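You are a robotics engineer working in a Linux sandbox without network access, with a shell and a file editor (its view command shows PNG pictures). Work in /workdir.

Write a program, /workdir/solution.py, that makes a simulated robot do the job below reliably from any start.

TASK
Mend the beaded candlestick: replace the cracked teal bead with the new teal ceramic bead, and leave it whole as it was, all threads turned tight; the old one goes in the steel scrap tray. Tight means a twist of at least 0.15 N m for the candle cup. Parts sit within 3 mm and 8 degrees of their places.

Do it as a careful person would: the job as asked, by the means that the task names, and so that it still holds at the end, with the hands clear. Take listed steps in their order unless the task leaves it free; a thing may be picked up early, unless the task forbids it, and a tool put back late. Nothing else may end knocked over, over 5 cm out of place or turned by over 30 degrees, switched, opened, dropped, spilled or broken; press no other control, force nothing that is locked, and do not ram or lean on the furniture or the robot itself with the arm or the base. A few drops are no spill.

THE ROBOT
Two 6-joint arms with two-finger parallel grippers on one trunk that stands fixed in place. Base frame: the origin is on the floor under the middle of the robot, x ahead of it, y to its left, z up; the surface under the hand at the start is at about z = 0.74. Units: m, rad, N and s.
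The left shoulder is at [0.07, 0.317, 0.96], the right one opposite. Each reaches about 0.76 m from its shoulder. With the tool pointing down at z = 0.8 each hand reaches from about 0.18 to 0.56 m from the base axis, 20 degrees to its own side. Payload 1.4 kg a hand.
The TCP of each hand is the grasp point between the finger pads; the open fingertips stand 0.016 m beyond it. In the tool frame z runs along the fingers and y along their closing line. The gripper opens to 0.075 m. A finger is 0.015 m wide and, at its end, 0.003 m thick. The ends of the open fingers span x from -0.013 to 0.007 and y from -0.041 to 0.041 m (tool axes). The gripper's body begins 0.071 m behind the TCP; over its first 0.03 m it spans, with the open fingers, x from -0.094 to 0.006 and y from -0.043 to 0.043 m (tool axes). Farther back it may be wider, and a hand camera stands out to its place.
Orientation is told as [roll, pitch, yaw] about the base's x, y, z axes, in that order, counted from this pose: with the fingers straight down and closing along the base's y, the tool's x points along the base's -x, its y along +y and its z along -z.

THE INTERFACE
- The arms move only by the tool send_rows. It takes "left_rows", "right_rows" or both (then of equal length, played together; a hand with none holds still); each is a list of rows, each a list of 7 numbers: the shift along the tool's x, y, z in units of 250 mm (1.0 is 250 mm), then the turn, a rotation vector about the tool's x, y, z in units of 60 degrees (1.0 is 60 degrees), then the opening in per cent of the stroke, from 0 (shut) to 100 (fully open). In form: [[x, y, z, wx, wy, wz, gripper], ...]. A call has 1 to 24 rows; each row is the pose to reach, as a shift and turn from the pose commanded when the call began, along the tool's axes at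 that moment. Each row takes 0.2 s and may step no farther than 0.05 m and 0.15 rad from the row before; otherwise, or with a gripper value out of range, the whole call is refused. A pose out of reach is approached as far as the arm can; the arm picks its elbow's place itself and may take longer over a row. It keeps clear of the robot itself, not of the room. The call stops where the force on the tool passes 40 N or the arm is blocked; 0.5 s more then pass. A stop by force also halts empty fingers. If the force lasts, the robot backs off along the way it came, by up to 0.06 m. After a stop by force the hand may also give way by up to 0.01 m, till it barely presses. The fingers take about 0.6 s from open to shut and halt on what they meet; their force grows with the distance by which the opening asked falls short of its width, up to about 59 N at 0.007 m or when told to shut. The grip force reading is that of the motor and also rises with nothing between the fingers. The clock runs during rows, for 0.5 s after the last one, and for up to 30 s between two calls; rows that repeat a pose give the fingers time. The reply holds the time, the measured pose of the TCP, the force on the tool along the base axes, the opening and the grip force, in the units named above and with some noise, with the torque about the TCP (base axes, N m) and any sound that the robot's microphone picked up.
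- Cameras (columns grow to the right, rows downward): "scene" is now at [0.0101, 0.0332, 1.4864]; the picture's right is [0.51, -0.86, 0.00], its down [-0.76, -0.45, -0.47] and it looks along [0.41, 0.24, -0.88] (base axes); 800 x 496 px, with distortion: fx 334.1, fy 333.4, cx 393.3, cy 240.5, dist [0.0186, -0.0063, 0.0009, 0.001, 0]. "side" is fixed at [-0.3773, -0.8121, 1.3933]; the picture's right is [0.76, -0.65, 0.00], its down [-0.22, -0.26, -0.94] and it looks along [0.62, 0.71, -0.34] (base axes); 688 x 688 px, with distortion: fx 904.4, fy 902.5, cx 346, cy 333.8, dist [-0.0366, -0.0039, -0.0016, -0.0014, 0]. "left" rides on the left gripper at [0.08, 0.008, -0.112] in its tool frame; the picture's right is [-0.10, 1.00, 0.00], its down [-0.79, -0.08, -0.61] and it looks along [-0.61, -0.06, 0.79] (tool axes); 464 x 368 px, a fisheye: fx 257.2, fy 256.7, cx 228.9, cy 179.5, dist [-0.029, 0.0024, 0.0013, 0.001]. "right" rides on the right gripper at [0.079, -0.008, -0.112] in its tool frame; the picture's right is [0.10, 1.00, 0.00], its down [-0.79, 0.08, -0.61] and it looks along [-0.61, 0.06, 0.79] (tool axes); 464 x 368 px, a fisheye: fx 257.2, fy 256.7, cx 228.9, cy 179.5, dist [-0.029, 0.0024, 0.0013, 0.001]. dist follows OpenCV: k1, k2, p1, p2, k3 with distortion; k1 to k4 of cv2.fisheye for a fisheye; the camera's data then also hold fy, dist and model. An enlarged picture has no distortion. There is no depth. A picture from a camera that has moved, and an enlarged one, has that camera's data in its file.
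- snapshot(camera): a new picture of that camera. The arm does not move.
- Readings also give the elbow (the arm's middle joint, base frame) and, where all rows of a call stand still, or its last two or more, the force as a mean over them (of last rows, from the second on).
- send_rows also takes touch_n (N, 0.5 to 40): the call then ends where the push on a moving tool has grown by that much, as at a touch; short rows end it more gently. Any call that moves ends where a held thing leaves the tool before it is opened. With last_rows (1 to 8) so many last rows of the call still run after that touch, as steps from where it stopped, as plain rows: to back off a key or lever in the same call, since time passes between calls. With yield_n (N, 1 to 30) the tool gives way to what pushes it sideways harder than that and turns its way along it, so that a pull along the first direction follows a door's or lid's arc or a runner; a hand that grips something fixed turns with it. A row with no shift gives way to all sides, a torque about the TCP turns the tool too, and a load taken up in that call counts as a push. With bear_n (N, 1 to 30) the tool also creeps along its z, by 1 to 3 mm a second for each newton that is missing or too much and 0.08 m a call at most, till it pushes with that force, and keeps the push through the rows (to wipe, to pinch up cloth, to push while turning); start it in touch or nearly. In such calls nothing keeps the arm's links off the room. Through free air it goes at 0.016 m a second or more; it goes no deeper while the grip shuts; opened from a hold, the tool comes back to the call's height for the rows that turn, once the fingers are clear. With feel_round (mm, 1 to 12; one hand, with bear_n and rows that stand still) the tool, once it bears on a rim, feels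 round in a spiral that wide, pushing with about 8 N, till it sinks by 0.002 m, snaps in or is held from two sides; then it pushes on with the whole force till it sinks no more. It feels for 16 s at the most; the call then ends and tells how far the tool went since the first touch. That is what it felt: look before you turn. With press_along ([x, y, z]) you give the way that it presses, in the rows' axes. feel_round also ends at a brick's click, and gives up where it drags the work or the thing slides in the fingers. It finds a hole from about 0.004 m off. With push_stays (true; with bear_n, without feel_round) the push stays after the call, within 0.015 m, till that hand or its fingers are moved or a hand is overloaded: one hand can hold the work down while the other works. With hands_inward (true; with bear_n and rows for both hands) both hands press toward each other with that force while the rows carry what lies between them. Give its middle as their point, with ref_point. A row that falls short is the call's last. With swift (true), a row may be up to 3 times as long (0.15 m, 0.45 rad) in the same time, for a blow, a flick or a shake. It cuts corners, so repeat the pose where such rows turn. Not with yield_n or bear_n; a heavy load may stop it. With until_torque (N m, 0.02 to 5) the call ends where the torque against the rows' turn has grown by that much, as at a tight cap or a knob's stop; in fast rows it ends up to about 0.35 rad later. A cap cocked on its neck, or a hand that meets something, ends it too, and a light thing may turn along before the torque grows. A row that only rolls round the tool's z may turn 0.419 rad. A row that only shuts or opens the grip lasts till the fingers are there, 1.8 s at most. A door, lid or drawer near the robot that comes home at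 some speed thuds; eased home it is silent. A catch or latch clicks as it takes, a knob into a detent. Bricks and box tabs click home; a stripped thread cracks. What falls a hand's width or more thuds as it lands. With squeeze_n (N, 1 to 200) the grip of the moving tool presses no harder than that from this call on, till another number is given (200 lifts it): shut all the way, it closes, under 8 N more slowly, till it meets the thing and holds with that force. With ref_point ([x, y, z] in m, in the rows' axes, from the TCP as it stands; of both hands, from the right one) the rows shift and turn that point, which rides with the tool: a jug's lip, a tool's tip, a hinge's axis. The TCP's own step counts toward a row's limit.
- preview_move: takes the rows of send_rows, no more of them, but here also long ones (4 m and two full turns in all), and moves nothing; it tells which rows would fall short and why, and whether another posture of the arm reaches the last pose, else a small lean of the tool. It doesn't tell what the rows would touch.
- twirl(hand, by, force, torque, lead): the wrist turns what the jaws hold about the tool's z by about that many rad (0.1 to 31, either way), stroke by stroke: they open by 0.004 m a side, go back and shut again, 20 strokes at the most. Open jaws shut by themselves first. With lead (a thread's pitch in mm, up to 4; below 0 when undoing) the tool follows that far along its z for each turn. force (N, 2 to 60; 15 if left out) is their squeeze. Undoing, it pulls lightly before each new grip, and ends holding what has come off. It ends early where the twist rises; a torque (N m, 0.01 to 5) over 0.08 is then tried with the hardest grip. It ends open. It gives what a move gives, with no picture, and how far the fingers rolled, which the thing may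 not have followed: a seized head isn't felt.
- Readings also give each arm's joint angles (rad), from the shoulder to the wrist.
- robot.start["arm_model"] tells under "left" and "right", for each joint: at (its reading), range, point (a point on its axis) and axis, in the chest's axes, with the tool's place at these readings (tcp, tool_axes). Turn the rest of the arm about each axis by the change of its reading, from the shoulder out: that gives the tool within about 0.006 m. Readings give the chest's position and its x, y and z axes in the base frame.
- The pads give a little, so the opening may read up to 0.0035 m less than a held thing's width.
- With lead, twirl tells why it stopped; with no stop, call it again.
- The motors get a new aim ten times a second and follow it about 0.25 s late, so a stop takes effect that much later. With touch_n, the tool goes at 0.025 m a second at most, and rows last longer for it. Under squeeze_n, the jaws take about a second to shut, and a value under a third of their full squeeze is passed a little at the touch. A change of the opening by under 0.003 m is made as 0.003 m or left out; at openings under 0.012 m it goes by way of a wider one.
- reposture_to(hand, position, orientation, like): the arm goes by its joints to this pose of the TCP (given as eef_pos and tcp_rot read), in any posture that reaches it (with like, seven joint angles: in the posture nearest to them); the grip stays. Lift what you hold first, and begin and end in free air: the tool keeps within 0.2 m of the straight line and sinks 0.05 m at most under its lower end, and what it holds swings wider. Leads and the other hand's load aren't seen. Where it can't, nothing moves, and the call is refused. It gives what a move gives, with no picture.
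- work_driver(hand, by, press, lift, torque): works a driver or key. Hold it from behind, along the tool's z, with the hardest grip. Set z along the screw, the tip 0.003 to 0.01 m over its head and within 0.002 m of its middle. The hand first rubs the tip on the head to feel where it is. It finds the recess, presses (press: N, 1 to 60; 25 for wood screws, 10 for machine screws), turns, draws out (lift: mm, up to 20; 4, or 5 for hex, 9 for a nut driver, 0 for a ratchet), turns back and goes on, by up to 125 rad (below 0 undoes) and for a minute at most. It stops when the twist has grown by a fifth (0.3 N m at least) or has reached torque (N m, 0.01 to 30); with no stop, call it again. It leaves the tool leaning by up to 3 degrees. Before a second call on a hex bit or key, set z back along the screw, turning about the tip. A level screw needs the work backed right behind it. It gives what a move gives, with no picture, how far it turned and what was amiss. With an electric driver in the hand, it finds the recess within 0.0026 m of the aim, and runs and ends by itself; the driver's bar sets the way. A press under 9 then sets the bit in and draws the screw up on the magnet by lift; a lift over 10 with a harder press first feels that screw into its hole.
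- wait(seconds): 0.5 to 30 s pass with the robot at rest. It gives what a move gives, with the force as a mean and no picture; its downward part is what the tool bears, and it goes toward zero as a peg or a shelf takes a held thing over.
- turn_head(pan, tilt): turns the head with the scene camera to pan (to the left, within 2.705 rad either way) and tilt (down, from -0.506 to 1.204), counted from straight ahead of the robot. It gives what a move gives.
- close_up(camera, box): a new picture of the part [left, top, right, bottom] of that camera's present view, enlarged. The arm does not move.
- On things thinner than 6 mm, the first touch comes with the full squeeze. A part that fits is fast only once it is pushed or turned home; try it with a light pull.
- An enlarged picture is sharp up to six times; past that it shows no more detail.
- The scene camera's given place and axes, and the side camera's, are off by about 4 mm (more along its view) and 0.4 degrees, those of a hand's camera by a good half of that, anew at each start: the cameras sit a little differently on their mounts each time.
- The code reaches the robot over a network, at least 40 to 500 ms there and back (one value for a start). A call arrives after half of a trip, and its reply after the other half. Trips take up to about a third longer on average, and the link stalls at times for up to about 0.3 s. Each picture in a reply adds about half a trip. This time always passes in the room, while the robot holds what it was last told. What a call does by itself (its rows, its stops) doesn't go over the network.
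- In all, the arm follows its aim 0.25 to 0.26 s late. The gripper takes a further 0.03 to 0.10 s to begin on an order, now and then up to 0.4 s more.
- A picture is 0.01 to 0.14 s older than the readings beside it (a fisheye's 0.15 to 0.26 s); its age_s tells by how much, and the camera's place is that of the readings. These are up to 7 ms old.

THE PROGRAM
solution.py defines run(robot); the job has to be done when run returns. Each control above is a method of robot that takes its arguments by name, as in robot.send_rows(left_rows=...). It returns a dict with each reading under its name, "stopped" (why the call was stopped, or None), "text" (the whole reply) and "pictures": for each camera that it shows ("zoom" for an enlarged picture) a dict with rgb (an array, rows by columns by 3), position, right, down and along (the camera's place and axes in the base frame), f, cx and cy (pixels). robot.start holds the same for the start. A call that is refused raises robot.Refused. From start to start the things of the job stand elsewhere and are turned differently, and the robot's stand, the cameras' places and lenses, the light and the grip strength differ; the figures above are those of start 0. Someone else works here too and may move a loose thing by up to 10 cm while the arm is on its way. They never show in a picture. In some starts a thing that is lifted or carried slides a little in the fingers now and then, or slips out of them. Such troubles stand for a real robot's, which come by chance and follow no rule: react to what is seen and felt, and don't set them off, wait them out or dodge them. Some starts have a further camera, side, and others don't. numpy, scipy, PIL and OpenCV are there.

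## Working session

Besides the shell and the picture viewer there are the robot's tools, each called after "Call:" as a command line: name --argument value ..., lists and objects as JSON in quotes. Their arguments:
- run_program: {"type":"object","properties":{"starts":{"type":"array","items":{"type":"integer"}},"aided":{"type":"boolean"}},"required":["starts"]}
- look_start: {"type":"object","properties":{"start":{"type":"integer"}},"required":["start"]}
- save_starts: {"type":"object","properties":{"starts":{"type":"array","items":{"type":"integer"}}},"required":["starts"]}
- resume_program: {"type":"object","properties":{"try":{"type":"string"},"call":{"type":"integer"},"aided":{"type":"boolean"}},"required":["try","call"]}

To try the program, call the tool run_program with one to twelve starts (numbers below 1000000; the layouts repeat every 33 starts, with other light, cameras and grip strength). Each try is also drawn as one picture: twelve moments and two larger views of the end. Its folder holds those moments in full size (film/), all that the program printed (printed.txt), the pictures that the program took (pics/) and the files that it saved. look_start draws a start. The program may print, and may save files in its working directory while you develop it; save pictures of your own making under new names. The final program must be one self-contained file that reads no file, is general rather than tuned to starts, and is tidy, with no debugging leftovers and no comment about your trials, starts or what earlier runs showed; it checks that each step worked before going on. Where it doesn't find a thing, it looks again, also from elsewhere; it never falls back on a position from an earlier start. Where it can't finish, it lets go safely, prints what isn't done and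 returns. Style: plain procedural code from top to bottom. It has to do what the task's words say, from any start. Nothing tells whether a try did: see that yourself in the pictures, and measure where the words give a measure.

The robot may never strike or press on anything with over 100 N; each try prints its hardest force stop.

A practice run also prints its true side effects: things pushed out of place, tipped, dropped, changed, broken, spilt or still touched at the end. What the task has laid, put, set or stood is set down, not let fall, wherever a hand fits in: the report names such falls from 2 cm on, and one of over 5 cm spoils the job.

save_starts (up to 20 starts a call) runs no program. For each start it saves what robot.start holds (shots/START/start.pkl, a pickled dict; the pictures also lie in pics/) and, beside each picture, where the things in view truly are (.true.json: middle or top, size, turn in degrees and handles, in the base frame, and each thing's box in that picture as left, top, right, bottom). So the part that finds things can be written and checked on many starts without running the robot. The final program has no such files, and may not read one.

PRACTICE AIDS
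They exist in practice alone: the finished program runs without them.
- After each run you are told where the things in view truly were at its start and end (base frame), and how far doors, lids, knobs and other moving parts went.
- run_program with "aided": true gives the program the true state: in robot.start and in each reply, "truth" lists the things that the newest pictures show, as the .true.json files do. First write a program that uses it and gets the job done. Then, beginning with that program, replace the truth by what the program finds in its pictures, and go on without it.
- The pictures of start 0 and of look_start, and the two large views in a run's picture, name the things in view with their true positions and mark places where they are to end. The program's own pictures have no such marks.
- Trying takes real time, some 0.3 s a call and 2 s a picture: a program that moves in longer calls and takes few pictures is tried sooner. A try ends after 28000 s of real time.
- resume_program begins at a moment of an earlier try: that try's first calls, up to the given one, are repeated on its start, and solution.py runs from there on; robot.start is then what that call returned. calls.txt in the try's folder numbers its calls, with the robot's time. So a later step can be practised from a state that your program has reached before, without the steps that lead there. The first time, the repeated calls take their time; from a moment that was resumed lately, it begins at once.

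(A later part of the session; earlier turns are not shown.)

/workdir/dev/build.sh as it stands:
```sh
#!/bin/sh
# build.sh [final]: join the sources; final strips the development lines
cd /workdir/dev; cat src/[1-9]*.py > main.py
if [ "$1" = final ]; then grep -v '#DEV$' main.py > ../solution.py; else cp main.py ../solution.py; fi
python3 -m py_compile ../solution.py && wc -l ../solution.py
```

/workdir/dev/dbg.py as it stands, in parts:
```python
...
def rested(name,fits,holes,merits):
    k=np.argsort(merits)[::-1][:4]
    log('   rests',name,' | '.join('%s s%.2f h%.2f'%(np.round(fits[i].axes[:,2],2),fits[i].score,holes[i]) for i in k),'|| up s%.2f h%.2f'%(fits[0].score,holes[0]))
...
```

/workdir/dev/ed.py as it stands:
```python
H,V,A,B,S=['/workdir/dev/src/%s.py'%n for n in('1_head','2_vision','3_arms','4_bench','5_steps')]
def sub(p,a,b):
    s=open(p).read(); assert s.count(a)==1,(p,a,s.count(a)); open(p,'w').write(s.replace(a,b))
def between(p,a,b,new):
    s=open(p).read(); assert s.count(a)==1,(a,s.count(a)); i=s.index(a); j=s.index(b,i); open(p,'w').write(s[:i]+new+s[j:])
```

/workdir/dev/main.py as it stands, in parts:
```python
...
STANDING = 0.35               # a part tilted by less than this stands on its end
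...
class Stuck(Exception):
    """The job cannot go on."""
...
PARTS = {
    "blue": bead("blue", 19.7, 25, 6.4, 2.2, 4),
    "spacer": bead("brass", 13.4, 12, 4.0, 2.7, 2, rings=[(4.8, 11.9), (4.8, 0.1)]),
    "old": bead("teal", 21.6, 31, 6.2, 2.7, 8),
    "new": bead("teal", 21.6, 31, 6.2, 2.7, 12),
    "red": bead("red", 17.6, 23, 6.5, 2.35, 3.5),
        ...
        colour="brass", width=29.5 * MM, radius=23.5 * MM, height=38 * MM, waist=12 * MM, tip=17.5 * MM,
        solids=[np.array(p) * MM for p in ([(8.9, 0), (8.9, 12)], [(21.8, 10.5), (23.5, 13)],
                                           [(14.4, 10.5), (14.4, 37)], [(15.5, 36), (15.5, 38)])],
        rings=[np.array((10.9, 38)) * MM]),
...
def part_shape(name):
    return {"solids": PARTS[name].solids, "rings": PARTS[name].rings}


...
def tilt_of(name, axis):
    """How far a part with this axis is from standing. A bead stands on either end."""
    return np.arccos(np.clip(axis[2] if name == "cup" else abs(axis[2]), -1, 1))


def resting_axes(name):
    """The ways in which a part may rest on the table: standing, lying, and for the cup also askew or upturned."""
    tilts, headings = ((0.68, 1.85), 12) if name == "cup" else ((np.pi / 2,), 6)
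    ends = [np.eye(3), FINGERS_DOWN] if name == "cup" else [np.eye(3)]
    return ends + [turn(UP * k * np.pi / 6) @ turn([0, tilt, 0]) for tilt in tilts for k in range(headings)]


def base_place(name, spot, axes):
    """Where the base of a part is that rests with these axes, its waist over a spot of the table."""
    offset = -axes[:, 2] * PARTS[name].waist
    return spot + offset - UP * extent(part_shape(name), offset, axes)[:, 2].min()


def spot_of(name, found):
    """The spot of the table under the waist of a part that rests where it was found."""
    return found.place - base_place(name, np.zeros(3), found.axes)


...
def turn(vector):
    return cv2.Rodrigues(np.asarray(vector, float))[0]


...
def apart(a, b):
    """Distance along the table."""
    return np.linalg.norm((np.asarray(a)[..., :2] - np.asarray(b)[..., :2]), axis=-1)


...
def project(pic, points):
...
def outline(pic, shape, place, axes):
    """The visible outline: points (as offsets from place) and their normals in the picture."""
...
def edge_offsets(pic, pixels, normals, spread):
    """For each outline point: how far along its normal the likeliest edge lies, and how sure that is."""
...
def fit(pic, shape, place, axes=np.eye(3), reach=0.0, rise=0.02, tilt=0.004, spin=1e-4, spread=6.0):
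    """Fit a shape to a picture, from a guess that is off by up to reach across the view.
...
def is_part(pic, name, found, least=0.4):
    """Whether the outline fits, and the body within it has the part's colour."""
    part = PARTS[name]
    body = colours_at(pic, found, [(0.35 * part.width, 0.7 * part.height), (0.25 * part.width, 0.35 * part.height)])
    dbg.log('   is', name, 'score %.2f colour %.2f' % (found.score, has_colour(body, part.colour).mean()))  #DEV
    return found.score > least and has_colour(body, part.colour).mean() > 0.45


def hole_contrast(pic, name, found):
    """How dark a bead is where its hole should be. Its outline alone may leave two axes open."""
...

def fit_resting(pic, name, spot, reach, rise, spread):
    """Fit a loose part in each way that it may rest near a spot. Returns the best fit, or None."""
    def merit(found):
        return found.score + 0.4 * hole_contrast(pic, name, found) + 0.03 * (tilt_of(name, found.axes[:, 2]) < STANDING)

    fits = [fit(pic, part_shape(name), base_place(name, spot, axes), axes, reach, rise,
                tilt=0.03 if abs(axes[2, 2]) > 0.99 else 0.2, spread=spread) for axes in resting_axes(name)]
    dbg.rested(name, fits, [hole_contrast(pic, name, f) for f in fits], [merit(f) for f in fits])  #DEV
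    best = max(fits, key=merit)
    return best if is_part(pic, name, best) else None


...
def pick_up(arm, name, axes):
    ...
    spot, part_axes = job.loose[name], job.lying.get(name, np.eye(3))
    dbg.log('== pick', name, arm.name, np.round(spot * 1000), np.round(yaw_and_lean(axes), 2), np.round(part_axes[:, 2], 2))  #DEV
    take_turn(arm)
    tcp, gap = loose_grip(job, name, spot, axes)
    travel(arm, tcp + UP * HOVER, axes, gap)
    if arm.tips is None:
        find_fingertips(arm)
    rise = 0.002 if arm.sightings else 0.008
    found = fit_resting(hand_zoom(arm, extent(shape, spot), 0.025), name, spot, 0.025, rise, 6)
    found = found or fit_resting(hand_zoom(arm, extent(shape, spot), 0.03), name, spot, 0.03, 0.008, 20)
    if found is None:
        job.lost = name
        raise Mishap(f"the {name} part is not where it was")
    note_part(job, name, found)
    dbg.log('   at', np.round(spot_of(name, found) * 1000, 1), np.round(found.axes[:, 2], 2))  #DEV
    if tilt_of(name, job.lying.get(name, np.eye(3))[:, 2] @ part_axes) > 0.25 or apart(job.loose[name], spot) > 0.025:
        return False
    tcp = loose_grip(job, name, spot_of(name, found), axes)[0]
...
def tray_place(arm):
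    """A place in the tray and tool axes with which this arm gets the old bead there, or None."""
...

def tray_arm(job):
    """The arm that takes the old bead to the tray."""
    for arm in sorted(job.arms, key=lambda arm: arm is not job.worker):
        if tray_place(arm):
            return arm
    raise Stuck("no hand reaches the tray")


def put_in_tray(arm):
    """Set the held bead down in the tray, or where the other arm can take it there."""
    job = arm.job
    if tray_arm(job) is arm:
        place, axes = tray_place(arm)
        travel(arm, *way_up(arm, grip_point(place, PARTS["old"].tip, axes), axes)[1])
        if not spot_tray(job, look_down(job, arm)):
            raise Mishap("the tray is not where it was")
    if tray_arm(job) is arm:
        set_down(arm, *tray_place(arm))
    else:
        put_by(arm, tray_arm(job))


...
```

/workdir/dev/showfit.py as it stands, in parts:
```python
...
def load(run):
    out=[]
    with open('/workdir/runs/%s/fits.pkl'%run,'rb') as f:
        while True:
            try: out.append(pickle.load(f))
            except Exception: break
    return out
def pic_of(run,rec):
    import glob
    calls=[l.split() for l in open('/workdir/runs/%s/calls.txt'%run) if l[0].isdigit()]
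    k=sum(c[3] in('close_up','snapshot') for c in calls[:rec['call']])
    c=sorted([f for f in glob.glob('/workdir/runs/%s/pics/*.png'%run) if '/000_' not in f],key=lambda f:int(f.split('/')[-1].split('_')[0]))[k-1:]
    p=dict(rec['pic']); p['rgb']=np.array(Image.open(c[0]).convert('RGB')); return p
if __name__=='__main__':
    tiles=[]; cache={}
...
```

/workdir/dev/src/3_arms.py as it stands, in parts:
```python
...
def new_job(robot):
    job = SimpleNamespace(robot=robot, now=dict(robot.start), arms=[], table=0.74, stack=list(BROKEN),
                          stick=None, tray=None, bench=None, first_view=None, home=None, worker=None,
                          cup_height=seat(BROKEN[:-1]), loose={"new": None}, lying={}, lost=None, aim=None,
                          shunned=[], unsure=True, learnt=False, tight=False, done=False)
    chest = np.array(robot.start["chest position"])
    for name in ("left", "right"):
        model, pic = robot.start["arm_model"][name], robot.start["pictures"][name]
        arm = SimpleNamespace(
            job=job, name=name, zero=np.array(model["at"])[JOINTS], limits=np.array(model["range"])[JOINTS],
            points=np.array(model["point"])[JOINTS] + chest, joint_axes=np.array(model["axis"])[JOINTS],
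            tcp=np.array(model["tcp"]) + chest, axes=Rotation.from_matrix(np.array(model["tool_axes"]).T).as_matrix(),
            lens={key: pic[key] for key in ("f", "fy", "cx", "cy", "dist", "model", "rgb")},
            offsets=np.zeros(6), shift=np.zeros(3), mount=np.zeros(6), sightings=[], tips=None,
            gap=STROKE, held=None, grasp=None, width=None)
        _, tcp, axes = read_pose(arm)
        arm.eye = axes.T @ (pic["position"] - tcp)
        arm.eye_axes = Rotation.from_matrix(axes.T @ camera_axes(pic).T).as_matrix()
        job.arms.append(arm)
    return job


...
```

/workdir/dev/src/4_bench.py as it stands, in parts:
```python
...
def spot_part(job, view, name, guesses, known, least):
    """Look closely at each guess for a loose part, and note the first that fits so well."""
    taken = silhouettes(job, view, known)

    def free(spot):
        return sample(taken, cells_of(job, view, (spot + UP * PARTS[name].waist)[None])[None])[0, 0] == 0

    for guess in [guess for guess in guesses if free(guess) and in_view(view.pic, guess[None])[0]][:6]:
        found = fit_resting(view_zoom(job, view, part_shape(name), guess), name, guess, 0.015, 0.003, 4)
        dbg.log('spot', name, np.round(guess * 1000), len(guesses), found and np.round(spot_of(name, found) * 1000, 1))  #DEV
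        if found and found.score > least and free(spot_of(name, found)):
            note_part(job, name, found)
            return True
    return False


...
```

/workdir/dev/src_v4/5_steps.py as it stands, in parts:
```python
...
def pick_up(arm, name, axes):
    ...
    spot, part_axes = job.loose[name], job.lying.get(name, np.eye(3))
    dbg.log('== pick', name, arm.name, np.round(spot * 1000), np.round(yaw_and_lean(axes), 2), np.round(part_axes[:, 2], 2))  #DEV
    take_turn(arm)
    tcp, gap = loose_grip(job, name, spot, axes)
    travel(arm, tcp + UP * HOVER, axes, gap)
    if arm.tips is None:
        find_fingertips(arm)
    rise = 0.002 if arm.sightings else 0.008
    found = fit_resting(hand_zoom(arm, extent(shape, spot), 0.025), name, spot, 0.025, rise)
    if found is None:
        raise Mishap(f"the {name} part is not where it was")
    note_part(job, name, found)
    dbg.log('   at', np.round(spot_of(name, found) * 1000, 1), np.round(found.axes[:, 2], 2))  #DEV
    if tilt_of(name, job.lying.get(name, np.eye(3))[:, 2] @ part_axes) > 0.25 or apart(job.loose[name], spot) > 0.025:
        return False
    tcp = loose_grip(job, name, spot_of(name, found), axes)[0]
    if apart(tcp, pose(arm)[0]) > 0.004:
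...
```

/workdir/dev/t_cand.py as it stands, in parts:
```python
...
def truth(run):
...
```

```bash
cd /workdir; grep -a -n "^==\|MISHAP\|TRUE cracked\|^spot old" runs/027_start10/log.txt | cut -c1-140 | sed -n 20,90p; echo; grep -a -n -B22 -A6 "new part slipped" runs/027_start12/log.txt | cut -c1-220
```

```text
385:== pick old left [472.  77. 739.] [-2.05  0.  ] [0. 0. 1.]
398:      TRUE cracked teal bead [0.358 0.037 0.94 ] tilt 147 yaw 7.0
400:== set old left [390. -55. 739.] [-0.82  0.  ]
402:      TRUE cracked teal bead [ 0.386 -0.05   0.816] tilt 179 yaw -4.0
409:== pick old right [390. -55. 739.] [0.64 0.  ] [0. 0. 1.]
426:      TRUE cracked teal bead [ 0.45  -0.19   0.941] tilt 172 yaw -25.0
428:== set old right [390.  50. 739.] [0.01 0.  ]
430:      TRUE cracked teal bead [0.396 0.045 0.818] tilt 179 yaw -39.0
437:== pick old left [390.  50. 739.] [-0.65  0.  ] [0. 0. 1.]
442:      TRUE cracked teal bead [0.394 0.044 0.755] tilt 180 yaw -38.0
455:!! MISHAP the old part slipped out of the fingers
478:spot old [405.  47. 739.] 2 [404.8  46.1 738.8]
479:== pick old left [405.  46. 739.] [-0.63  0.  ] [0. 0. 1.]
482:      TRUE cracked teal bead [0.348 0.073 0.755] tilt 180 yaw -38.0
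487:!! MISHAP the old part is not where it was
510:spot old [358.  76. 739.] 2 [357.6  74.8 738.9]
511:== pick old left [358.  75. 739.] [-0.65  0.  ] [0. 0. 1.]
525:      TRUE cracked teal bead [0.358 0.038 0.938] tilt 147 yaw -43.0
527:== set old left [390. -55. 739.] [-0.82  0.  ]
529:      TRUE cracked teal bead [ 0.387 -0.05   0.816] tilt 179 yaw -49.0
536:== pick old right [390. -55. 739.] [0.64 0.  ] [0. 0. 1.]
541:      TRUE cracked teal bead [ 0.385 -0.046  0.755] tilt 180 yaw -49.0
553:      TRUE cracked teal bead [ 0.451 -0.194  0.943] tilt 172 yaw -69.0
555:== set old right [390. -10. 739.] [0.72 0.  ]
557:      TRUE cracked teal bead [ 0.389 -0.011  0.817] tilt 179 yaw -43.0
564:== pick old left [390. -10. 739.] [-0.75  0.  ] [0. 0. 1.]
569:      TRUE cracked teal bead [ 0.39  -0.015  0.755] tilt 180 yaw -43.0
580:      TRUE cracked teal bead [0.354 0.032 0.94 ] tilt 147 yaw -43.0
582:== set old left [390. -55. 739.] [-0.82  0.  ]
584:      TRUE cracked teal bead [ 0.388 -0.051  0.815] tilt 179 yaw -47.0
591:== pick old right [390. -55. 739.] [0.64 0.  ] [0. 0. 1.]
596:      TRUE cracked teal bead [ 0.386 -0.047  0.755] tilt 180 yaw -47.0
608:      TRUE cracked teal bead [ 0.448 -0.196  0.938] tilt 172 yaw -68.0
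610:== set old right [390. -10. 739.] [0.72 0.  ]
612:      TRUE cracked teal bead [ 0.391 -0.01   0.818] tilt 179 yaw -42.0
619:== pick old left [390. -10. 739.] [-0.75  0.  ] [0. 0. 1.]
624:      TRUE cracked teal bead [ 0.39  -0.016  0.755] tilt 180 yaw -42.0
635:      TRUE cracked teal bead [0.354 0.033 0.937] tilt 147 yaw -41.0
637:== set old left [390. -55. 739.] [-0.82  0.  ]
639:      TRUE cracked teal bead [ 0.386 -0.048  0.812] tilt 179 yaw -46.0
646:== pick old right [390. -55. 739.] [0.64 0.  ] [0. 0. 1.]
651:      TRUE cracked teal bead [ 0.385 -0.047  0.755] tilt 180 yaw -46.0
662:      TRUE cracked teal bead [ 0.449 -0.192  0.942] tilt 172 yaw -66.0
664:== set old right [390. -10. 739.] [0.72 0.  ]
666:      TRUE cracked teal bead [ 0.389 -0.012  0.816] tilt 180 yaw -40.0
673:== pick old left [390. -10. 739.] [-0.75  0.  ] [0. 0. 1.]
689:      TRUE cracked teal bead [0.352 0.033 0.941] tilt 147 yaw -39.0
691:== set old left [390. -55. 739.] [-0.82  0.  ]
693:      TRUE cracked teal bead [ 0.387 -0.048  0.814] tilt 179 yaw -44.0
700:== pick old right [390. -55. 739.] [0.64 0.  ] [0. 0. 1.]
705:      TRUE cracked teal bead [ 0.386 -0.047  0.755] tilt 180 yaw -44.0
717:      TRUE cracked teal bead [ 0.451 -0.193  0.942] tilt 171 yaw -65.0
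719:== set old right [390. -10. 739.] [0.72 0.  ]
721:      TRUE cracked teal bead [ 0.388 -0.013  0.817] tilt 179 yaw -39.0
728:== pick old left [390. -10. 739.] [-0.75  0.  ] [0. 0. 1.]
743:      TRUE cracked teal bead [0.356 0.032 0.94 ] tilt 146 yaw -37.0
745:== set old left [390. -55. 739.] [-0.82  0.  ]
747:      TRUE cracked teal bead [ 0.387 -0.049  0.815] tilt 179 yaw -43.0
754:== pick old right [390. -55. 739.] [0.64 0.  ] [0. 0. 1.]
759:      TRUE cracked teal bead [ 0.384 -0.047  0.755] tilt 180 yaw -44.0
770:      TRUE cracked teal bead [ 0.449 -0.192  0.943] tilt 172 yaw -65.0
772:== set old right [390. -10. 739.] [0.72 0.  ]
774:      TRUE cracked teal bead [ 0.387 -0.014  0.816] tilt 180 yaw -39.0
781:== pick old left [390. -10. 739.] [-0.75  0.  ] [0. 0. 1.]
797:      TRUE cracked teal bead [0.352 0.034 0.937] tilt 147 yaw -37.0
799:== set old left [390. -55. 739.] [-0.82  0.  ]
801:      TRUE cracked teal bead [ 0.389 -0.048  0.814] tilt 179 yaw -42.0
808:== pick old right [390. -55. 739.] [0.64 0.  ] [0. 0. 1.]
813:      TRUE cracked teal bead [ 0.385 -0.045  0.755] tilt 180 yaw -42.0
824:      TRUE cracked teal bead [ 0.449 -0.192  0.941] tilt 171 yaw -64.0
826:== set old right [390. -10. 739.] [0.72 0.  ]

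405-      TRUE cracked teal bead [ 0.43  -0.129  0.819] tilt 154 yaw 115.0
406-   held old [-0.8  0.1 22.4] was [-0.4 -0.1 22.9] tilt [-15.   17.1]
407-   is old score 0.60 colour 0.99
408-    #235 t476 l p[ 422.5 -134.8  774.1] e[-0.2  0.4  0. ] a0.1 y-50 F[0 0 0] Tz0.00 g41.2/35   
409-    #236 t478 l p[ 422.2 -136.   770.6] e[-0.5 -0.9  5.5] a0.1 y-50 F[-5  6  8] Tz0.02 g41.0/36   
410-    #237 t479 l p[ 422.7 -135.4  765.7] e[ 0.4  0.7 -4.9] a0.2 y-50 F[ 3 -2  2] Tz0.01 g55.0/0   
411-    #238 t480 l p[ 423.6 -134.9  813. ] e[ 0.9  0.2 -3.2] a0.0 y-50 F[ 0  0 -3] Tz0.02 g55.0/0   
412-== pick new left [263. 179. 739.] [-1.74  0.  ] [0. 0. 1.]
413-    #239 t485 l p[262.2 177.5 826.5] e[-0.4 -1.4  0.2] a0.5 y-99 F[-1  0  1] Tz0.04 g61.0/0   
414-      TRUE cracked teal bead [ 0.437 -0.136  0.759] tilt 180 yaw 116.0
415-   rests new [0. 0. 1.] s0.66 h0.50 | [ 1.    0.   -0.08] s0.27 h0.00 | [-0.87  0.49 -0.02] s0.25 h0.00 | [-0.47  0.89 -0.01] s0.25 h0.00 || up s0.66 h0.50
416-   is new score 0.66 colour 0.99
417-   at [264.5 178.8 738.9] [0. 0. 1.]
418-    #241 t487 l p[263.2 178.8 779.3] e[-1.3 -0.   0.9] a0.1 y-100 F[0 1 1] Tz-0.01 g61.0/0   
419-   at [263.7 177.7 739.2] [-0.01  0.01  1.  ]
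420-   is new score 0.59 colour 0.99
421-    #243 t489 l p[264.  178.  765.8] e[ 0.3  0.3 -0.9] a0.1 y-100 F[0 1 1] Tz0.00 g61.0/0   
422-    #244 t491 l p[264.4 178.5 766. ] e[0.4 0.5 0.2] a0.2 y-100 F[0 0 1] Tz-0.06 g40.8/32 {'squeeze_n': 40}  
423-== put on new
424-    #245 t493 l p[265.3 178.9 857.6] e[-136.1   29.5  -78. ] a0.1 y-100 F[ 1 -2  0] Tz0.01 g21.2/0  stopped in row 5 (left hand): the held thing left the tool; the commanded pose is now the measured one 
425-  TEXT ["left joints allow a turn about the tool's z of: [0.873, -3.491]", 'stopped in row 5 (left hand): the held thing left the tool; the commanded pose is now the measured one']
426-    #246 t494 l p[265.5 179.  857.5] e[ 0.2  0.1 -0.1] a0.0 y-100 F[0 0 1] Tz-0.03 g60.8/0   
427:!! MISHAP the new part slipped out of the fingers
428-    #247 t500 l p[150.7 529.4 997.6] e[ 0.8 -0.9 -1.2] a0.4 y-0 F[1 2 1] Tz0.01 g60.8/0   
429-    #248 t501 l p[150.4 530.5 999.3] e[0.5 0.2 0.5] a0.2 y-0 F[-1 -1 -1] Tz-0.01 g60.8/0   
430-survey real 575 cpu 30
431-spot stick [401.8 148.3 734.8] 0.58 0.66 1
432-spot tray [ 429.  -153.3  738.9] 90.0 1.00
433-   rests cup [-0.44  0.41  0.8 ] s0.64 h0.00 | [-0.44  0.4   0.8 ] s0.63 h0.00 | [ 0. -0. -1.] s0.30 h0.00 | [ 0.51 -0.31  0.8 ] s0.29 h0.00 || up s0.20 h0.00
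```

```bash
cd /workdir; cat dev/showbest.py; python3 - <<'EOF'
import sys; sys.path.insert(0,'/workdir/dev')
from showfit import *
for run,name,true in (('027_start8','cup',(.486,.092)),('027_start11','cup',(.303,.608)),('027_start27','white',(.437,-.154))):
    recs=load(run); calls={}
    for r in recs:
        if len(r['shape'].get('solids',[]))==len(M.PARTS[name].solids) and np.allclose(r['shape']['solids'][0].shape,M.PARTS[name].solids[0].shape) and np.allclose(r['shape']['solids'][0],M.PARTS[name].solids[0]) and np.linalg.norm(r['guess'][:2]-true)<.04 and r['guess'][2]<.8: calls.setdefault(r['call'],[]).append(r['score'])
    print(run,{k:round(max(v),2) for k,v in calls.items()})
EOF
```

```text
"""showbest.py run:call ... -> dev/m.png with the best-scoring outline of each picture"""
import sys,cv2,numpy as np
sys.path.insert(0,'/workdir/dev')
from showfit import *
tiles=[]; cache={}
for a in sys.argv[1:]:
    run,call=a.split(':'); call=int(call)
    if run not in cache: cache={run:load(run)}
    recs=[r for r in cache[run] if r['call']==call]
    if not recs: print('none',a); continue
    p=pic_of(run,recs[0]); im=p['rgb'].copy(); r=max(recs,key=lambda r:r['score'])
    o,_=M.outline(p,recs[0]['shape'],recs[0]['guess'],recs[0]['guess_axes'])
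    for u,v in M.project(p,o+recs[0]['guess'])[::2]: cv2.circle(im,(int(u),int(v)),0,(255,0,0),-1)
    for (u,v),w in zip(r['pixels'],r['worth']): cv2.circle(im,(int(u),int(v)),1,(0,255,0) if w>0.4 else (255,0,255),-1)
    im=cv2.resize(im,(400,400)); cv2.putText(im,a+' %.2f'%r['score'],(4,14),0,0.45,(0,0,255),1); tiles.append(im)
n=min(4,len(tiles)); tiles+=[np.zeros_like(tiles[0])]*(-len(tiles)%n)
Image.fromarray(np.vstack([np.hstack(tiles[i:i+n]) for i in range(0,len(tiles),n)])).save('/workdir/dev/m.png')
027_start8 {119: np.float64(0.33), 124: np.float64(0.36), 131: np.float64(0.32), 137: np.float64(0.22), 145: np.float64(0.24), 153: np.float64(0.27), 162: np.float64(0.23), 170: np.float64(0.34)}
027_start11 {118: np.float64(0.4), 122: np.float64(0.42), 128: np.float64(0.37), 152: np.float64(0.45)}
027_start27 {146: np.float64(0.42), 156: np.float64(0.41), 162: np.float64(0.38), 179: np.float64(0.41), 196: np.float64(0.25)}
```

```bash
cd /workdir; python3 dev/showbest.py 027_start8:119 027_start8:131 027_start8:137 027_start8:170 027_start11:118 027_start11:152 027_start27:146 027_start27:179
```

```text
(no output)
```

View /workdir/dev/m.png

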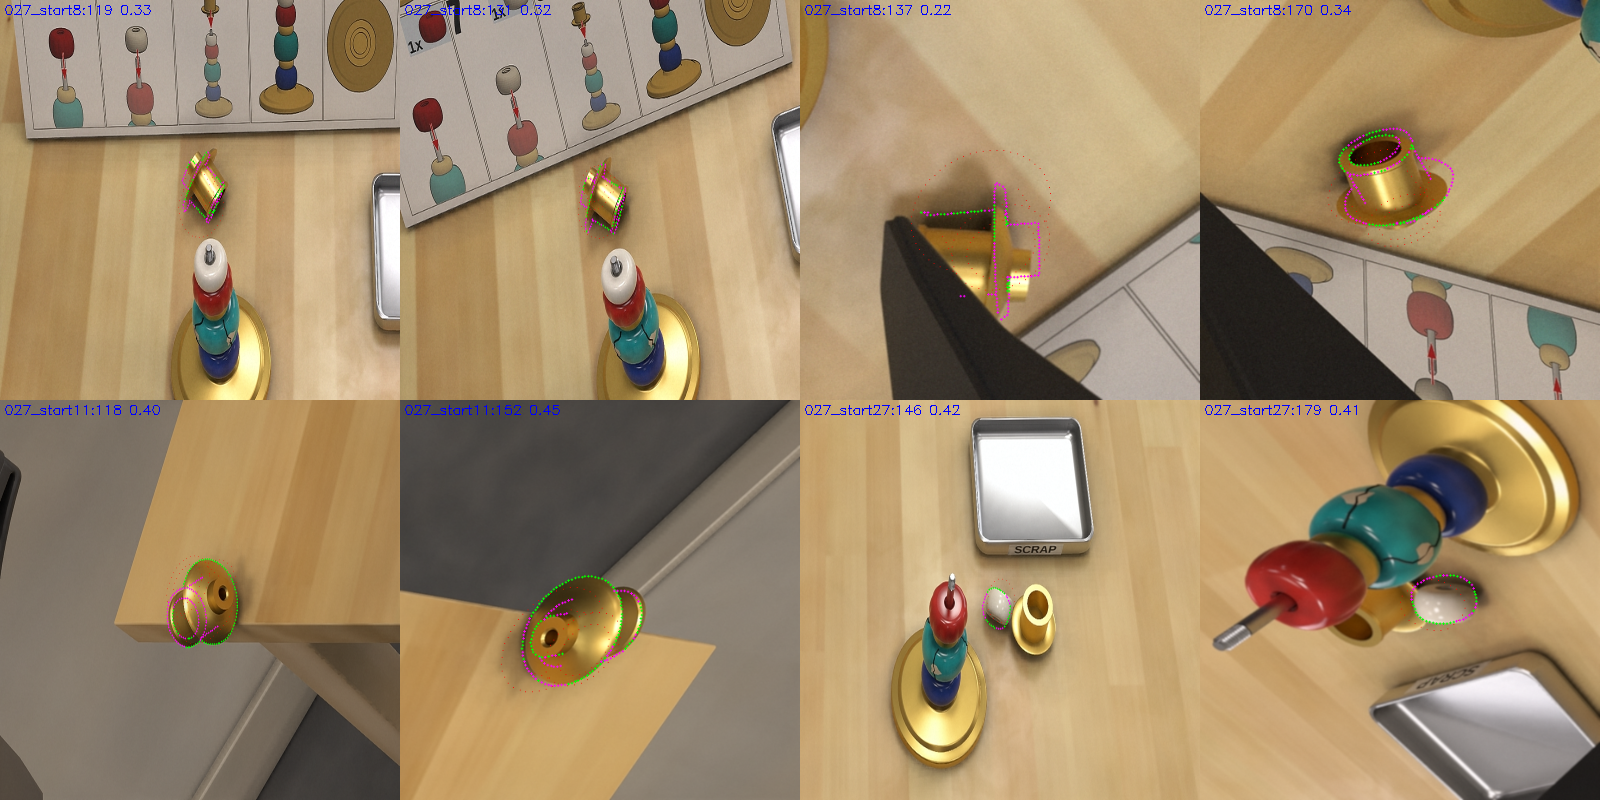

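```bash
cd /workdir; cat > dev/t_cup.py <<'EOF'
import sys,time; sys.path.insert(0,'/workdir/dev')
from showfit import *
import dbg; dbg.log=lambda *a:None
CASES=[('027_start8',c,'cup') for c in(119,124,131,137,170)]+[('027_start11',c,'cup') for c in(118,122,152)]+[('027_start27',c,'white') for c in(146,156,179)]
cache={}
def case(run,call):
    if run not in cache: cache[run]=load(run)
    recs=[r for r in cache[run] if r['call']==call]; p=pic_of(run,recs[0])
    return p,np.r_[recs[0]['guess'][:2],recs[0]['guess'][2]]
def tile(p,name,f,label,half=None):
    o,n=M.outline(p,M.part_shape(name),f.place,f.axes); px=M.project(p,o+f.place); w=M.edge_offsets(p,px,n,1.2)[1]
    c=px.mean(0); h=np.ptp(px,axis=0).max()*0.7; k=200/h
    A=np.float32([[k,0,200-k*c[0]],[0,k,200-k*c[1]]]); im=cv2.warpAffine(p['rgb'],A,(400,400),flags=cv2.INTER_CUBIC)
    for (u,v),ww in zip((px-c)*k+200,w): cv2.circle(im,(int(u),int(v)),1,(0,255,0) if ww>0.4 else (255,0,255),-1)
    cv2.putText(im,label,(4,14),0,0.45,(0,0,255),1); return im
def save(tiles):
    n=min(4,len(tiles)); tiles+=[np.zeros_like(tiles[0])]*(-len(tiles)%n)
    Image.fromarray(np.vstack([np.hstack(tiles[i:i+n]) for i in range(0,len(tiles),n)])).save('/workdir/dev/m.png')
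if __name__=='__main__':
    tiles=[]
    for run,call,name in CASES:
        p,spot=case(run,call); best=None; t=time.time()
        for tilt in ((1.85,) if name=='cup' else (.4,.8,1.2,1.57)):
            for h in np.arange(0,6.28,0.26):
                ax=M.turn(M.UP*h)@M.turn([0,tilt,0])
                f=M.fit(p,M.part_shape(name),M.base_place(name,spot,ax),ax,0.025,0.01,tilt=0.2,spread=8)
                f=M.fit(p,M.part_shape(name),f.place,f.axes,0.004,0.01,tilt=0.2,spread=5)
                if best is None or f.score>best.score: best=f
        print(run,call,'%.2f'%best.score,np.round(best.axes[:,2],2),np.round(M.spot_of(name,best)*1000),'guess',np.round(spot*1000),'%.1fs'%(time.time()-t))
        tiles.append(tile(p,name,best,'%s:%d %.2f'%(run,call,best.score)))
    save(tiles)
EOF
python3 dev/t_cup.py
```

```text
027_start8 119 0.61 [-0.63 -0.72 -0.3 ] [495.  94. 739.] guess [473.  93. 741.] 2.6s
027_start8 124 0.60 [-0.63 -0.72 -0.29] [494.  95. 740.] guess [471.  96. 741.] 2.3s
027_start8 131 0.62 [-0.63 -0.72 -0.3 ] [495.  92. 739.] guess [485.  92. 741.] 2.5s
027_start8 137 0.47 [-0.6  -0.74 -0.31] [487.  96. 743.] guess [473. 105. 741.] 2.3s
027_start8 170 0.65 [-0.63 -0.72 -0.29] [479. 100. 738.] guess [480.  98. 741.] 2.0s
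027_start11 118 0.63 [-0.25  0.92 -0.31] [305. 597. 738.] guess [308. 607. 740.] 2.7s
027_start11 122 0.60 [-0.25  0.92 -0.31] [306. 597. 739.] guess [308. 607. 740.] 2.5s
027_start11 152 0.65 [-0.27  0.91 -0.31] [306. 602. 738.] guess [312. 602. 740.] 2.2s
027_start27 146 0.60 [ 0.64 -0.33  0.69] [ 448. -149.  741.] guess [ 455. -153.  741.] 7.2s
027_start27 156 0.57 [ 0.62 -0.34  0.7 ] [ 446. -148.  742.] guess [ 452. -153.  741.] 7.3s
027_start27 179 0.65 [ 0.79 -0.48  0.38] [ 437. -138.  737.] guess [ 437. -147.  741.] 5.7s
```

View /workdir/dev/m.png

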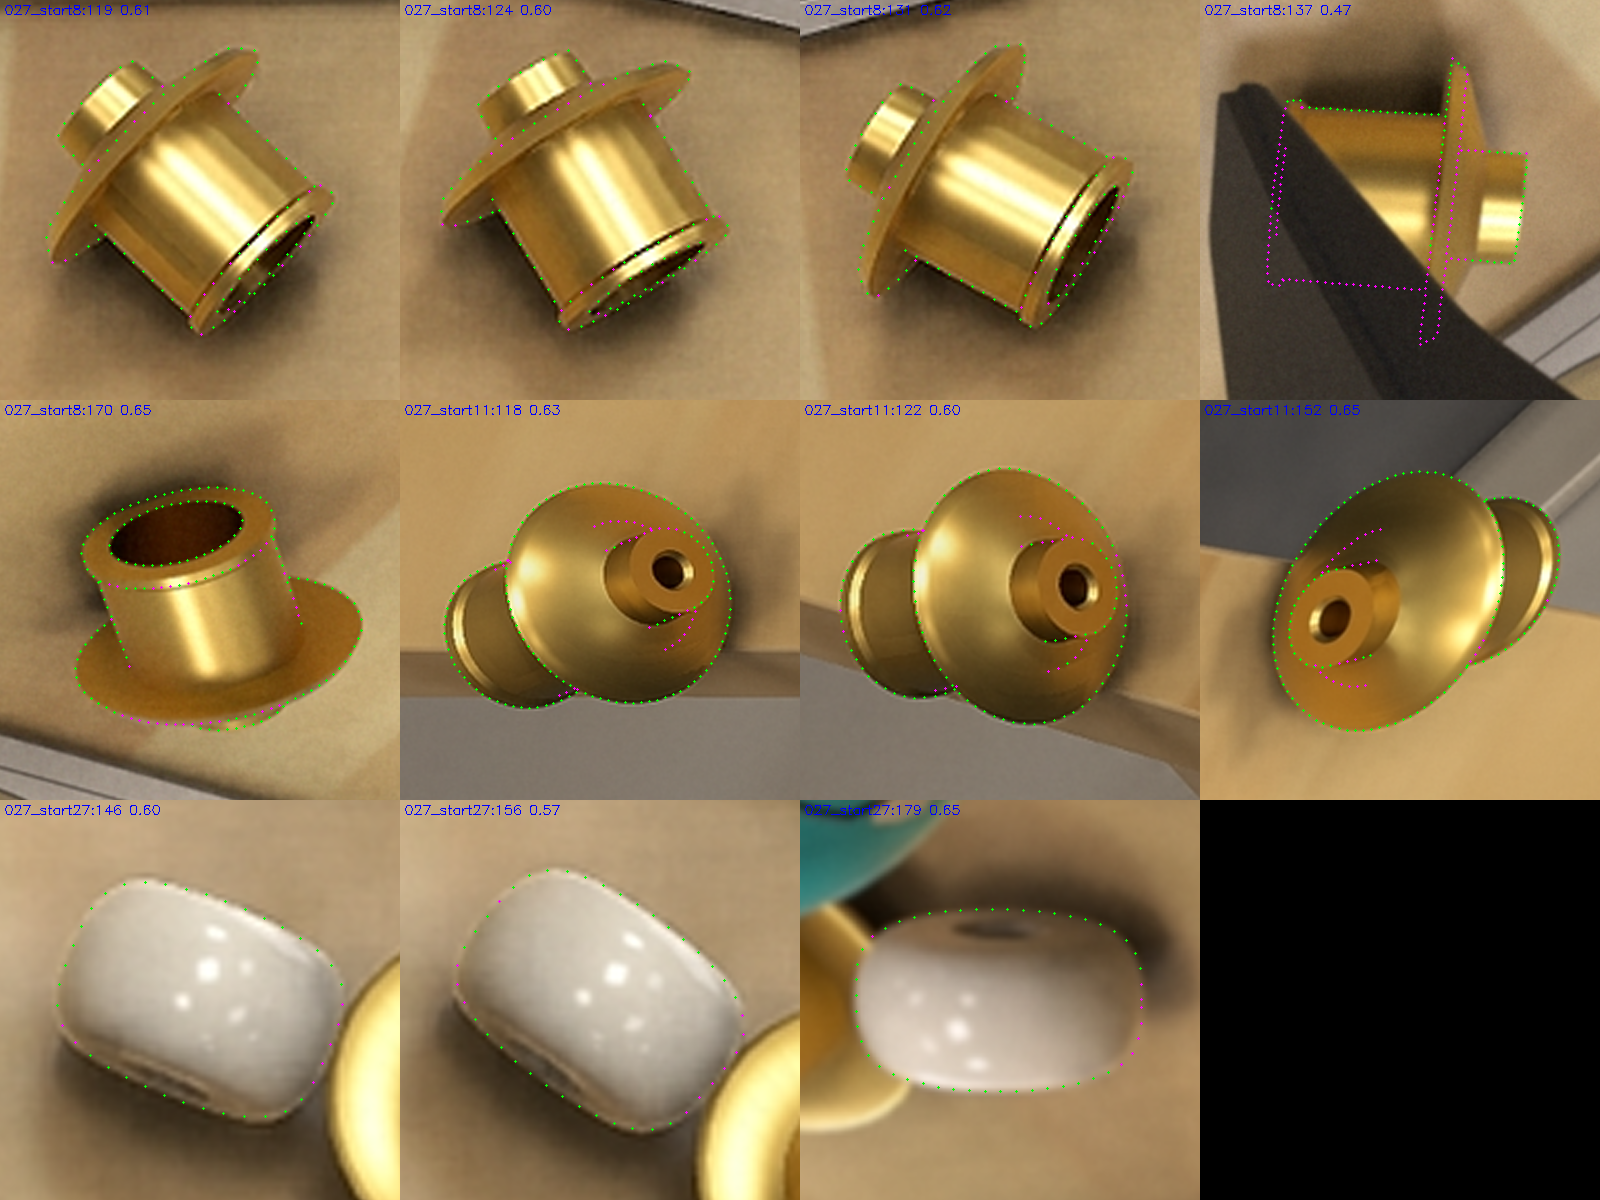

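```bash
cd /workdir; nproc; cat > /tmp/e4.py <<'EOF'
import sys; sys.path.insert(0,'/workdir/dev')
from ed import *
s=open(V).read(); i=s.index('def fit_resting(')
open(V,'w').write(s[:i]+'''def fit_resting(pic, name, spot, reach, rise):
    """Fit a loose part in each way that it may rest near a spot. Returns the best fit, or None."""
    def stands(found):
        return tilt_of(name, found.axes[:, 2]) < STANDING

    def merit(found):
        return found.score + 0.4 * hole_contrast(pic, name, found) + 0.03 * stands(found)

    shape, fits = part_shape(name), []
    wide = 0.2 * PARTS[name].radius * pic["f"] / np.linalg.norm(spot - pic["position"])
    for axes in resting_axes(name):
        tilt, spread = (0.03, 5) if abs(axes[2, 2]) > 0.99 else (0.2, wide)
        fits.append(fit(pic, shape, base_place(name, spot, axes), axes, reach, rise, tilt, spread=spread))
    for spread in (1.5 * wide, wide):
        fits += [fit(pic, shape, found.place, found.axes, 0.004, rise, 0.2, spread=spread)
                 for found in sorted(fits, key=merit)[-4:] if not stands(found)]
    dbg.rested(name, fits, [hole_contrast(pic, name, f) for f in fits], [merit(f) for f in fits])  #DEV
    best = max(fits, key=merit)
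    return best if is_part(pic, name, best) else None


''')
sub(H,'[(21.8, 10.5), (23.5, 13)],\n','[(8.9, 7), (21.8, 10.5), (23.5, 13)],\n')
sub(B,'name, guess, 0.015, 0.003, 4)','name, guess, 0.02, 0.003)')
sub(S,'name, spot, 0.025, rise, 6)','name, spot, 0.025, rise)')
sub(S,'name, spot, 0.03, 0.008, 20)','name, spot, 0.03, 0.008)')
between(S,'def tray_arm(','def put_in_tray(','''def tray_arm(job):
    """The arm that takes the old bead to the tray. It keeps that task for as long as it reaches there."""
    for arm in sorted(job.arms, key=lambda arm: arm is not (job.carrier or job.worker)):
        if tray_place(arm):
            job.carrier = arm
            return arm
    raise Stuck("no hand reaches the tray")


''')
sub(A,'home=None, worker=None,\n','home=None, worker=None, carrier=None,\n')
EOF
python3 /tmp/e4.py; sh dev/build.sh; cat > dev/t_rests.py <<'EOF'
"""rerun all logged fit_resting calls"""
import sys,time,glob,pickle,os; os.environ['OMP_NUM_THREADS']='1'; os.environ['OPENBLAS_NUM_THREADS']='1'; sys.path.insert(0,'/workdir/dev')
from showfit import *
import dbg; dbg.log=lambda *a:None; dbg.fitted=lambda *a:None
from t_cand_truth import truth
from multiprocessing import Pool
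def name_of(shape):
    s=shape.get('solids',[])
    if len(s)==4 and s[0].shape==(2,2) and abs(s[0][0,0]-.0089)<1e-5: return 'cup'
    for n,p in M.PARTS.items():
        if len(s)==1 and s[0].shape==p.solids[0].shape and np.allclose(s[0],p.solids[0]): return n
def work(c):
    run,r,name,old,true=c; p=pic_of(run,r); t=time.time(); keep=[]
    M.is_part_=getattr(M,'is_part_',M.is_part); M.is_part=lambda pic,n,f,least=.4:(keep.append((f,M.is_part_(pic,n,f,0))),True)[1]
    M.fit_resting(p,name,r['guess'],max(r['reach'],.02),r['rise']); f,col=keep[0]
    return dict(run=run,call=r['call'],name=name,old=old,new=f.score,col=col,hand='hand' in p,tilt=np.degrees(M.tilt_of(name,f.axes[:,2])),true=true,place=f.place,axes=f.axes,t=time.time()-t,miss=None if true is None else M.apart(f.place+f.axes[:,2]*M.PARTS[name].height/2,true[0]))
if __name__=='__main__':
    cases=[]
    for run in sys.argv[1:]:
        T=truth(run); run=run.split('/')[-1]; groups={}; seen={}
        for r in load(run): groups.setdefault(r['call'],[]).append(r)
        for call,rs in groups.items():
            name=name_of(rs[0]['shape'])
            if len(rs)<7 or not name: continue
            key=(name,'hand' in rs[0]['pic'])+tuple(np.round(rs[0]['guess'][:2]/.012))+tuple(np.round(rs[0]['pic']['along'],1))
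            if key in seen: continue
            seen[key]=1; st={}
            for k,n,c,tilt in T:
                if k<=call+1: st[n]=(c,tilt)
            true=[st[n] for n in ((name,) if name!='old' else ('old','new')) if n in st and st[n][0][2]<.775 and M.apart(st[n][0],rs[0]['guess'])<.035]
            cases.append((run,rs[0],name,max(r['score'] for r in rs),true[0] if true else None))
    print(len(cases)); res=Pool(os.cpu_count()).map(work,cases,4); pickle.dump(res,open('/workdir/dev/rests.pkl','wb'))
    def show(r): print('%s:%d %s %s old %.2f new %.2f col %d tilt %.0f true %s miss %s'%(r['run'],r['call'],r['name'],'hand' if r['hand'] else 'head',r['old'],r['new'],r['col'],r['tilt'],r['true'] and r['true'][1],r['miss'] and round(r['miss']*1000)))
    tr=[r for r in res if r['true']]; print('true',len(tr),'time',np.mean([r['t'] for r in res]))
    for r in tr:
        t=r['true'][1]; t=t if r['name']=='cup' else min(t,180-t)
        if r['new']<.52 or not r['col'] or abs(r['tilt']-t)>15: show(r)
    print('false',len(res)-len(tr))
    for r in res:
        if not r['true'] and r['new']>.43 and r['col']: show(r)
EOF
sed -n '/^NAMES/,/return out/p' dev/t_cand.py | sed '1i import re,numpy as np' > dev/t_cand_truth.py; time python3 dev/t_rests.py runs/023_* runs/027_*
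```

```text
2
1608 ../solution.py
402
true 171 time 1.0367495112158174
023_start0:161 red head old 0.67 new 0.67 col 1 tilt 0 true 149.0 miss 9
023_start27:151 white head old 0.36 new 0.52 col 0 tilt 86 true 0.0 miss 26
023_start27:196 white head old 0.45 new 0.45 col 1 tilt 90 true 0.0 miss 8
023_start27:236 old hand old 0.45 new 0.37 col 1 tilt 0 true 180.0 miss 18
023_start27:239 old hand old 0.46 new 0.36 col 1 tilt 0 true 0.0 miss 28
023_start4:267 spacer head old 0.79 new 0.79 col 0 tilt 0 true 0.0 miss 10
023_start5:211 old hand old 0.25 new 0.23 col 1 tilt 0 true 180.0 miss 21
023_start5:357 white hand old 0.24 new 0.30 col 1 tilt 84 true 0.0 miss 38
023_start5:366 white hand old 0.31 new 0.28 col 1 tilt 84 true 0.0 miss 45
023_start5:425 cup hand old 0.46 new 0.51 col 1 tilt 109 true 107.0 miss 9
027_start10:167 red head old 0.49 new 0.49 col 1 tilt 0 true 0.0 miss 10
027_start27:146 white head old 0.42 new 0.44 col 1 tilt 87 true 112.0 miss 11
027_start27:156 white head old 0.41 new 0.42 col 1 tilt 87 true 112.0 miss 12
027_start27:162 white head old 0.38 new 0.38 col 1 tilt 87 true 112.0 miss 10
027_start27:179 white hand old 0.41 new 0.41 col 1 tilt 86 true 112.0 miss 21
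027_start27:196 white hand old 0.25 new 0.30 col 1 tilt 85 true 112.0 miss 6
027_start8:145 cup hand old 0.24 new 0.27 col 1 tilt 171 true 107.0 miss 9
027_start8:162 cup hand old 0.23 new 0.51 col 1 tilt 110 true 107.0 miss 17
false 231
023_start0:183 spacer head old 0.54 new 0.57 col 1 tilt 82 true None miss None
023_start0:205 spacer head old 0.51 new 0.55 col 1 tilt 81 true None miss None
023_start0:222 old hand old 0.59 new 0.59 col 1 tilt 0 true None miss None
023_start27:153 white head old 0.43 new 0.44 col 1 tilt 89 true None miss None
023_start27:200 spacer head old 0.41 new 0.44 col 1 tilt 86 true None miss None
023_start27:222 spacer head old 0.40 new 0.45 col 1 tilt 85 true None miss None
023_start27:259 old hand old 0.69 new 0.69 col 1 tilt 0 true None miss None
023_start4:205 spacer head old 0.39 new 0.46 col 1 tilt 85 true None miss None
023_start4:526 cup head old 0.22 new 0.63 col 1 tilt 41 true None miss None
027_start0:230 old hand old 0.63 new 0.63 col 1 tilt 0 true None miss None
027_start10:244 old hand old 0.66 new 0.66 col 1 tilt 0 true None miss None
027_start12:353 white hand old 0.63 new 0.63 col 1 tilt 0 true None miss None
real	3m32.551s
user	6m54.902s
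sys	0m1.976s
```

```bash
cd /workdir; grep -a -h "   is " runs/02[0-7]*/log.txt | awk '$4>0.55 && $6<0.65 {print $2,$4,$6}' | sort | uniq -c | sort -k2,2 -k4,4 | head -50; python3 dev/showbest.py 023_start4:267 023_start27:151 023_start27:196 027_start10:167 023_start27:236 023_start27:239 023_start5:425 027_start8:145
```

```text
      1 cup 0.70 0.52
      1 spacer 0.79 0.45
      1 spacer 0.78 0.50
      1 spacer 0.77 0.59
      1 spacer 0.76 0.60
      1 spacer 0.72 0.61
      1 spacer 0.70 0.64
      1 spacer 0.72 0.64
      1 white 0.57 0.60
      1 white 0.64 0.60
      1 white 0.70 0.62
      1 white 0.63 0.64
```

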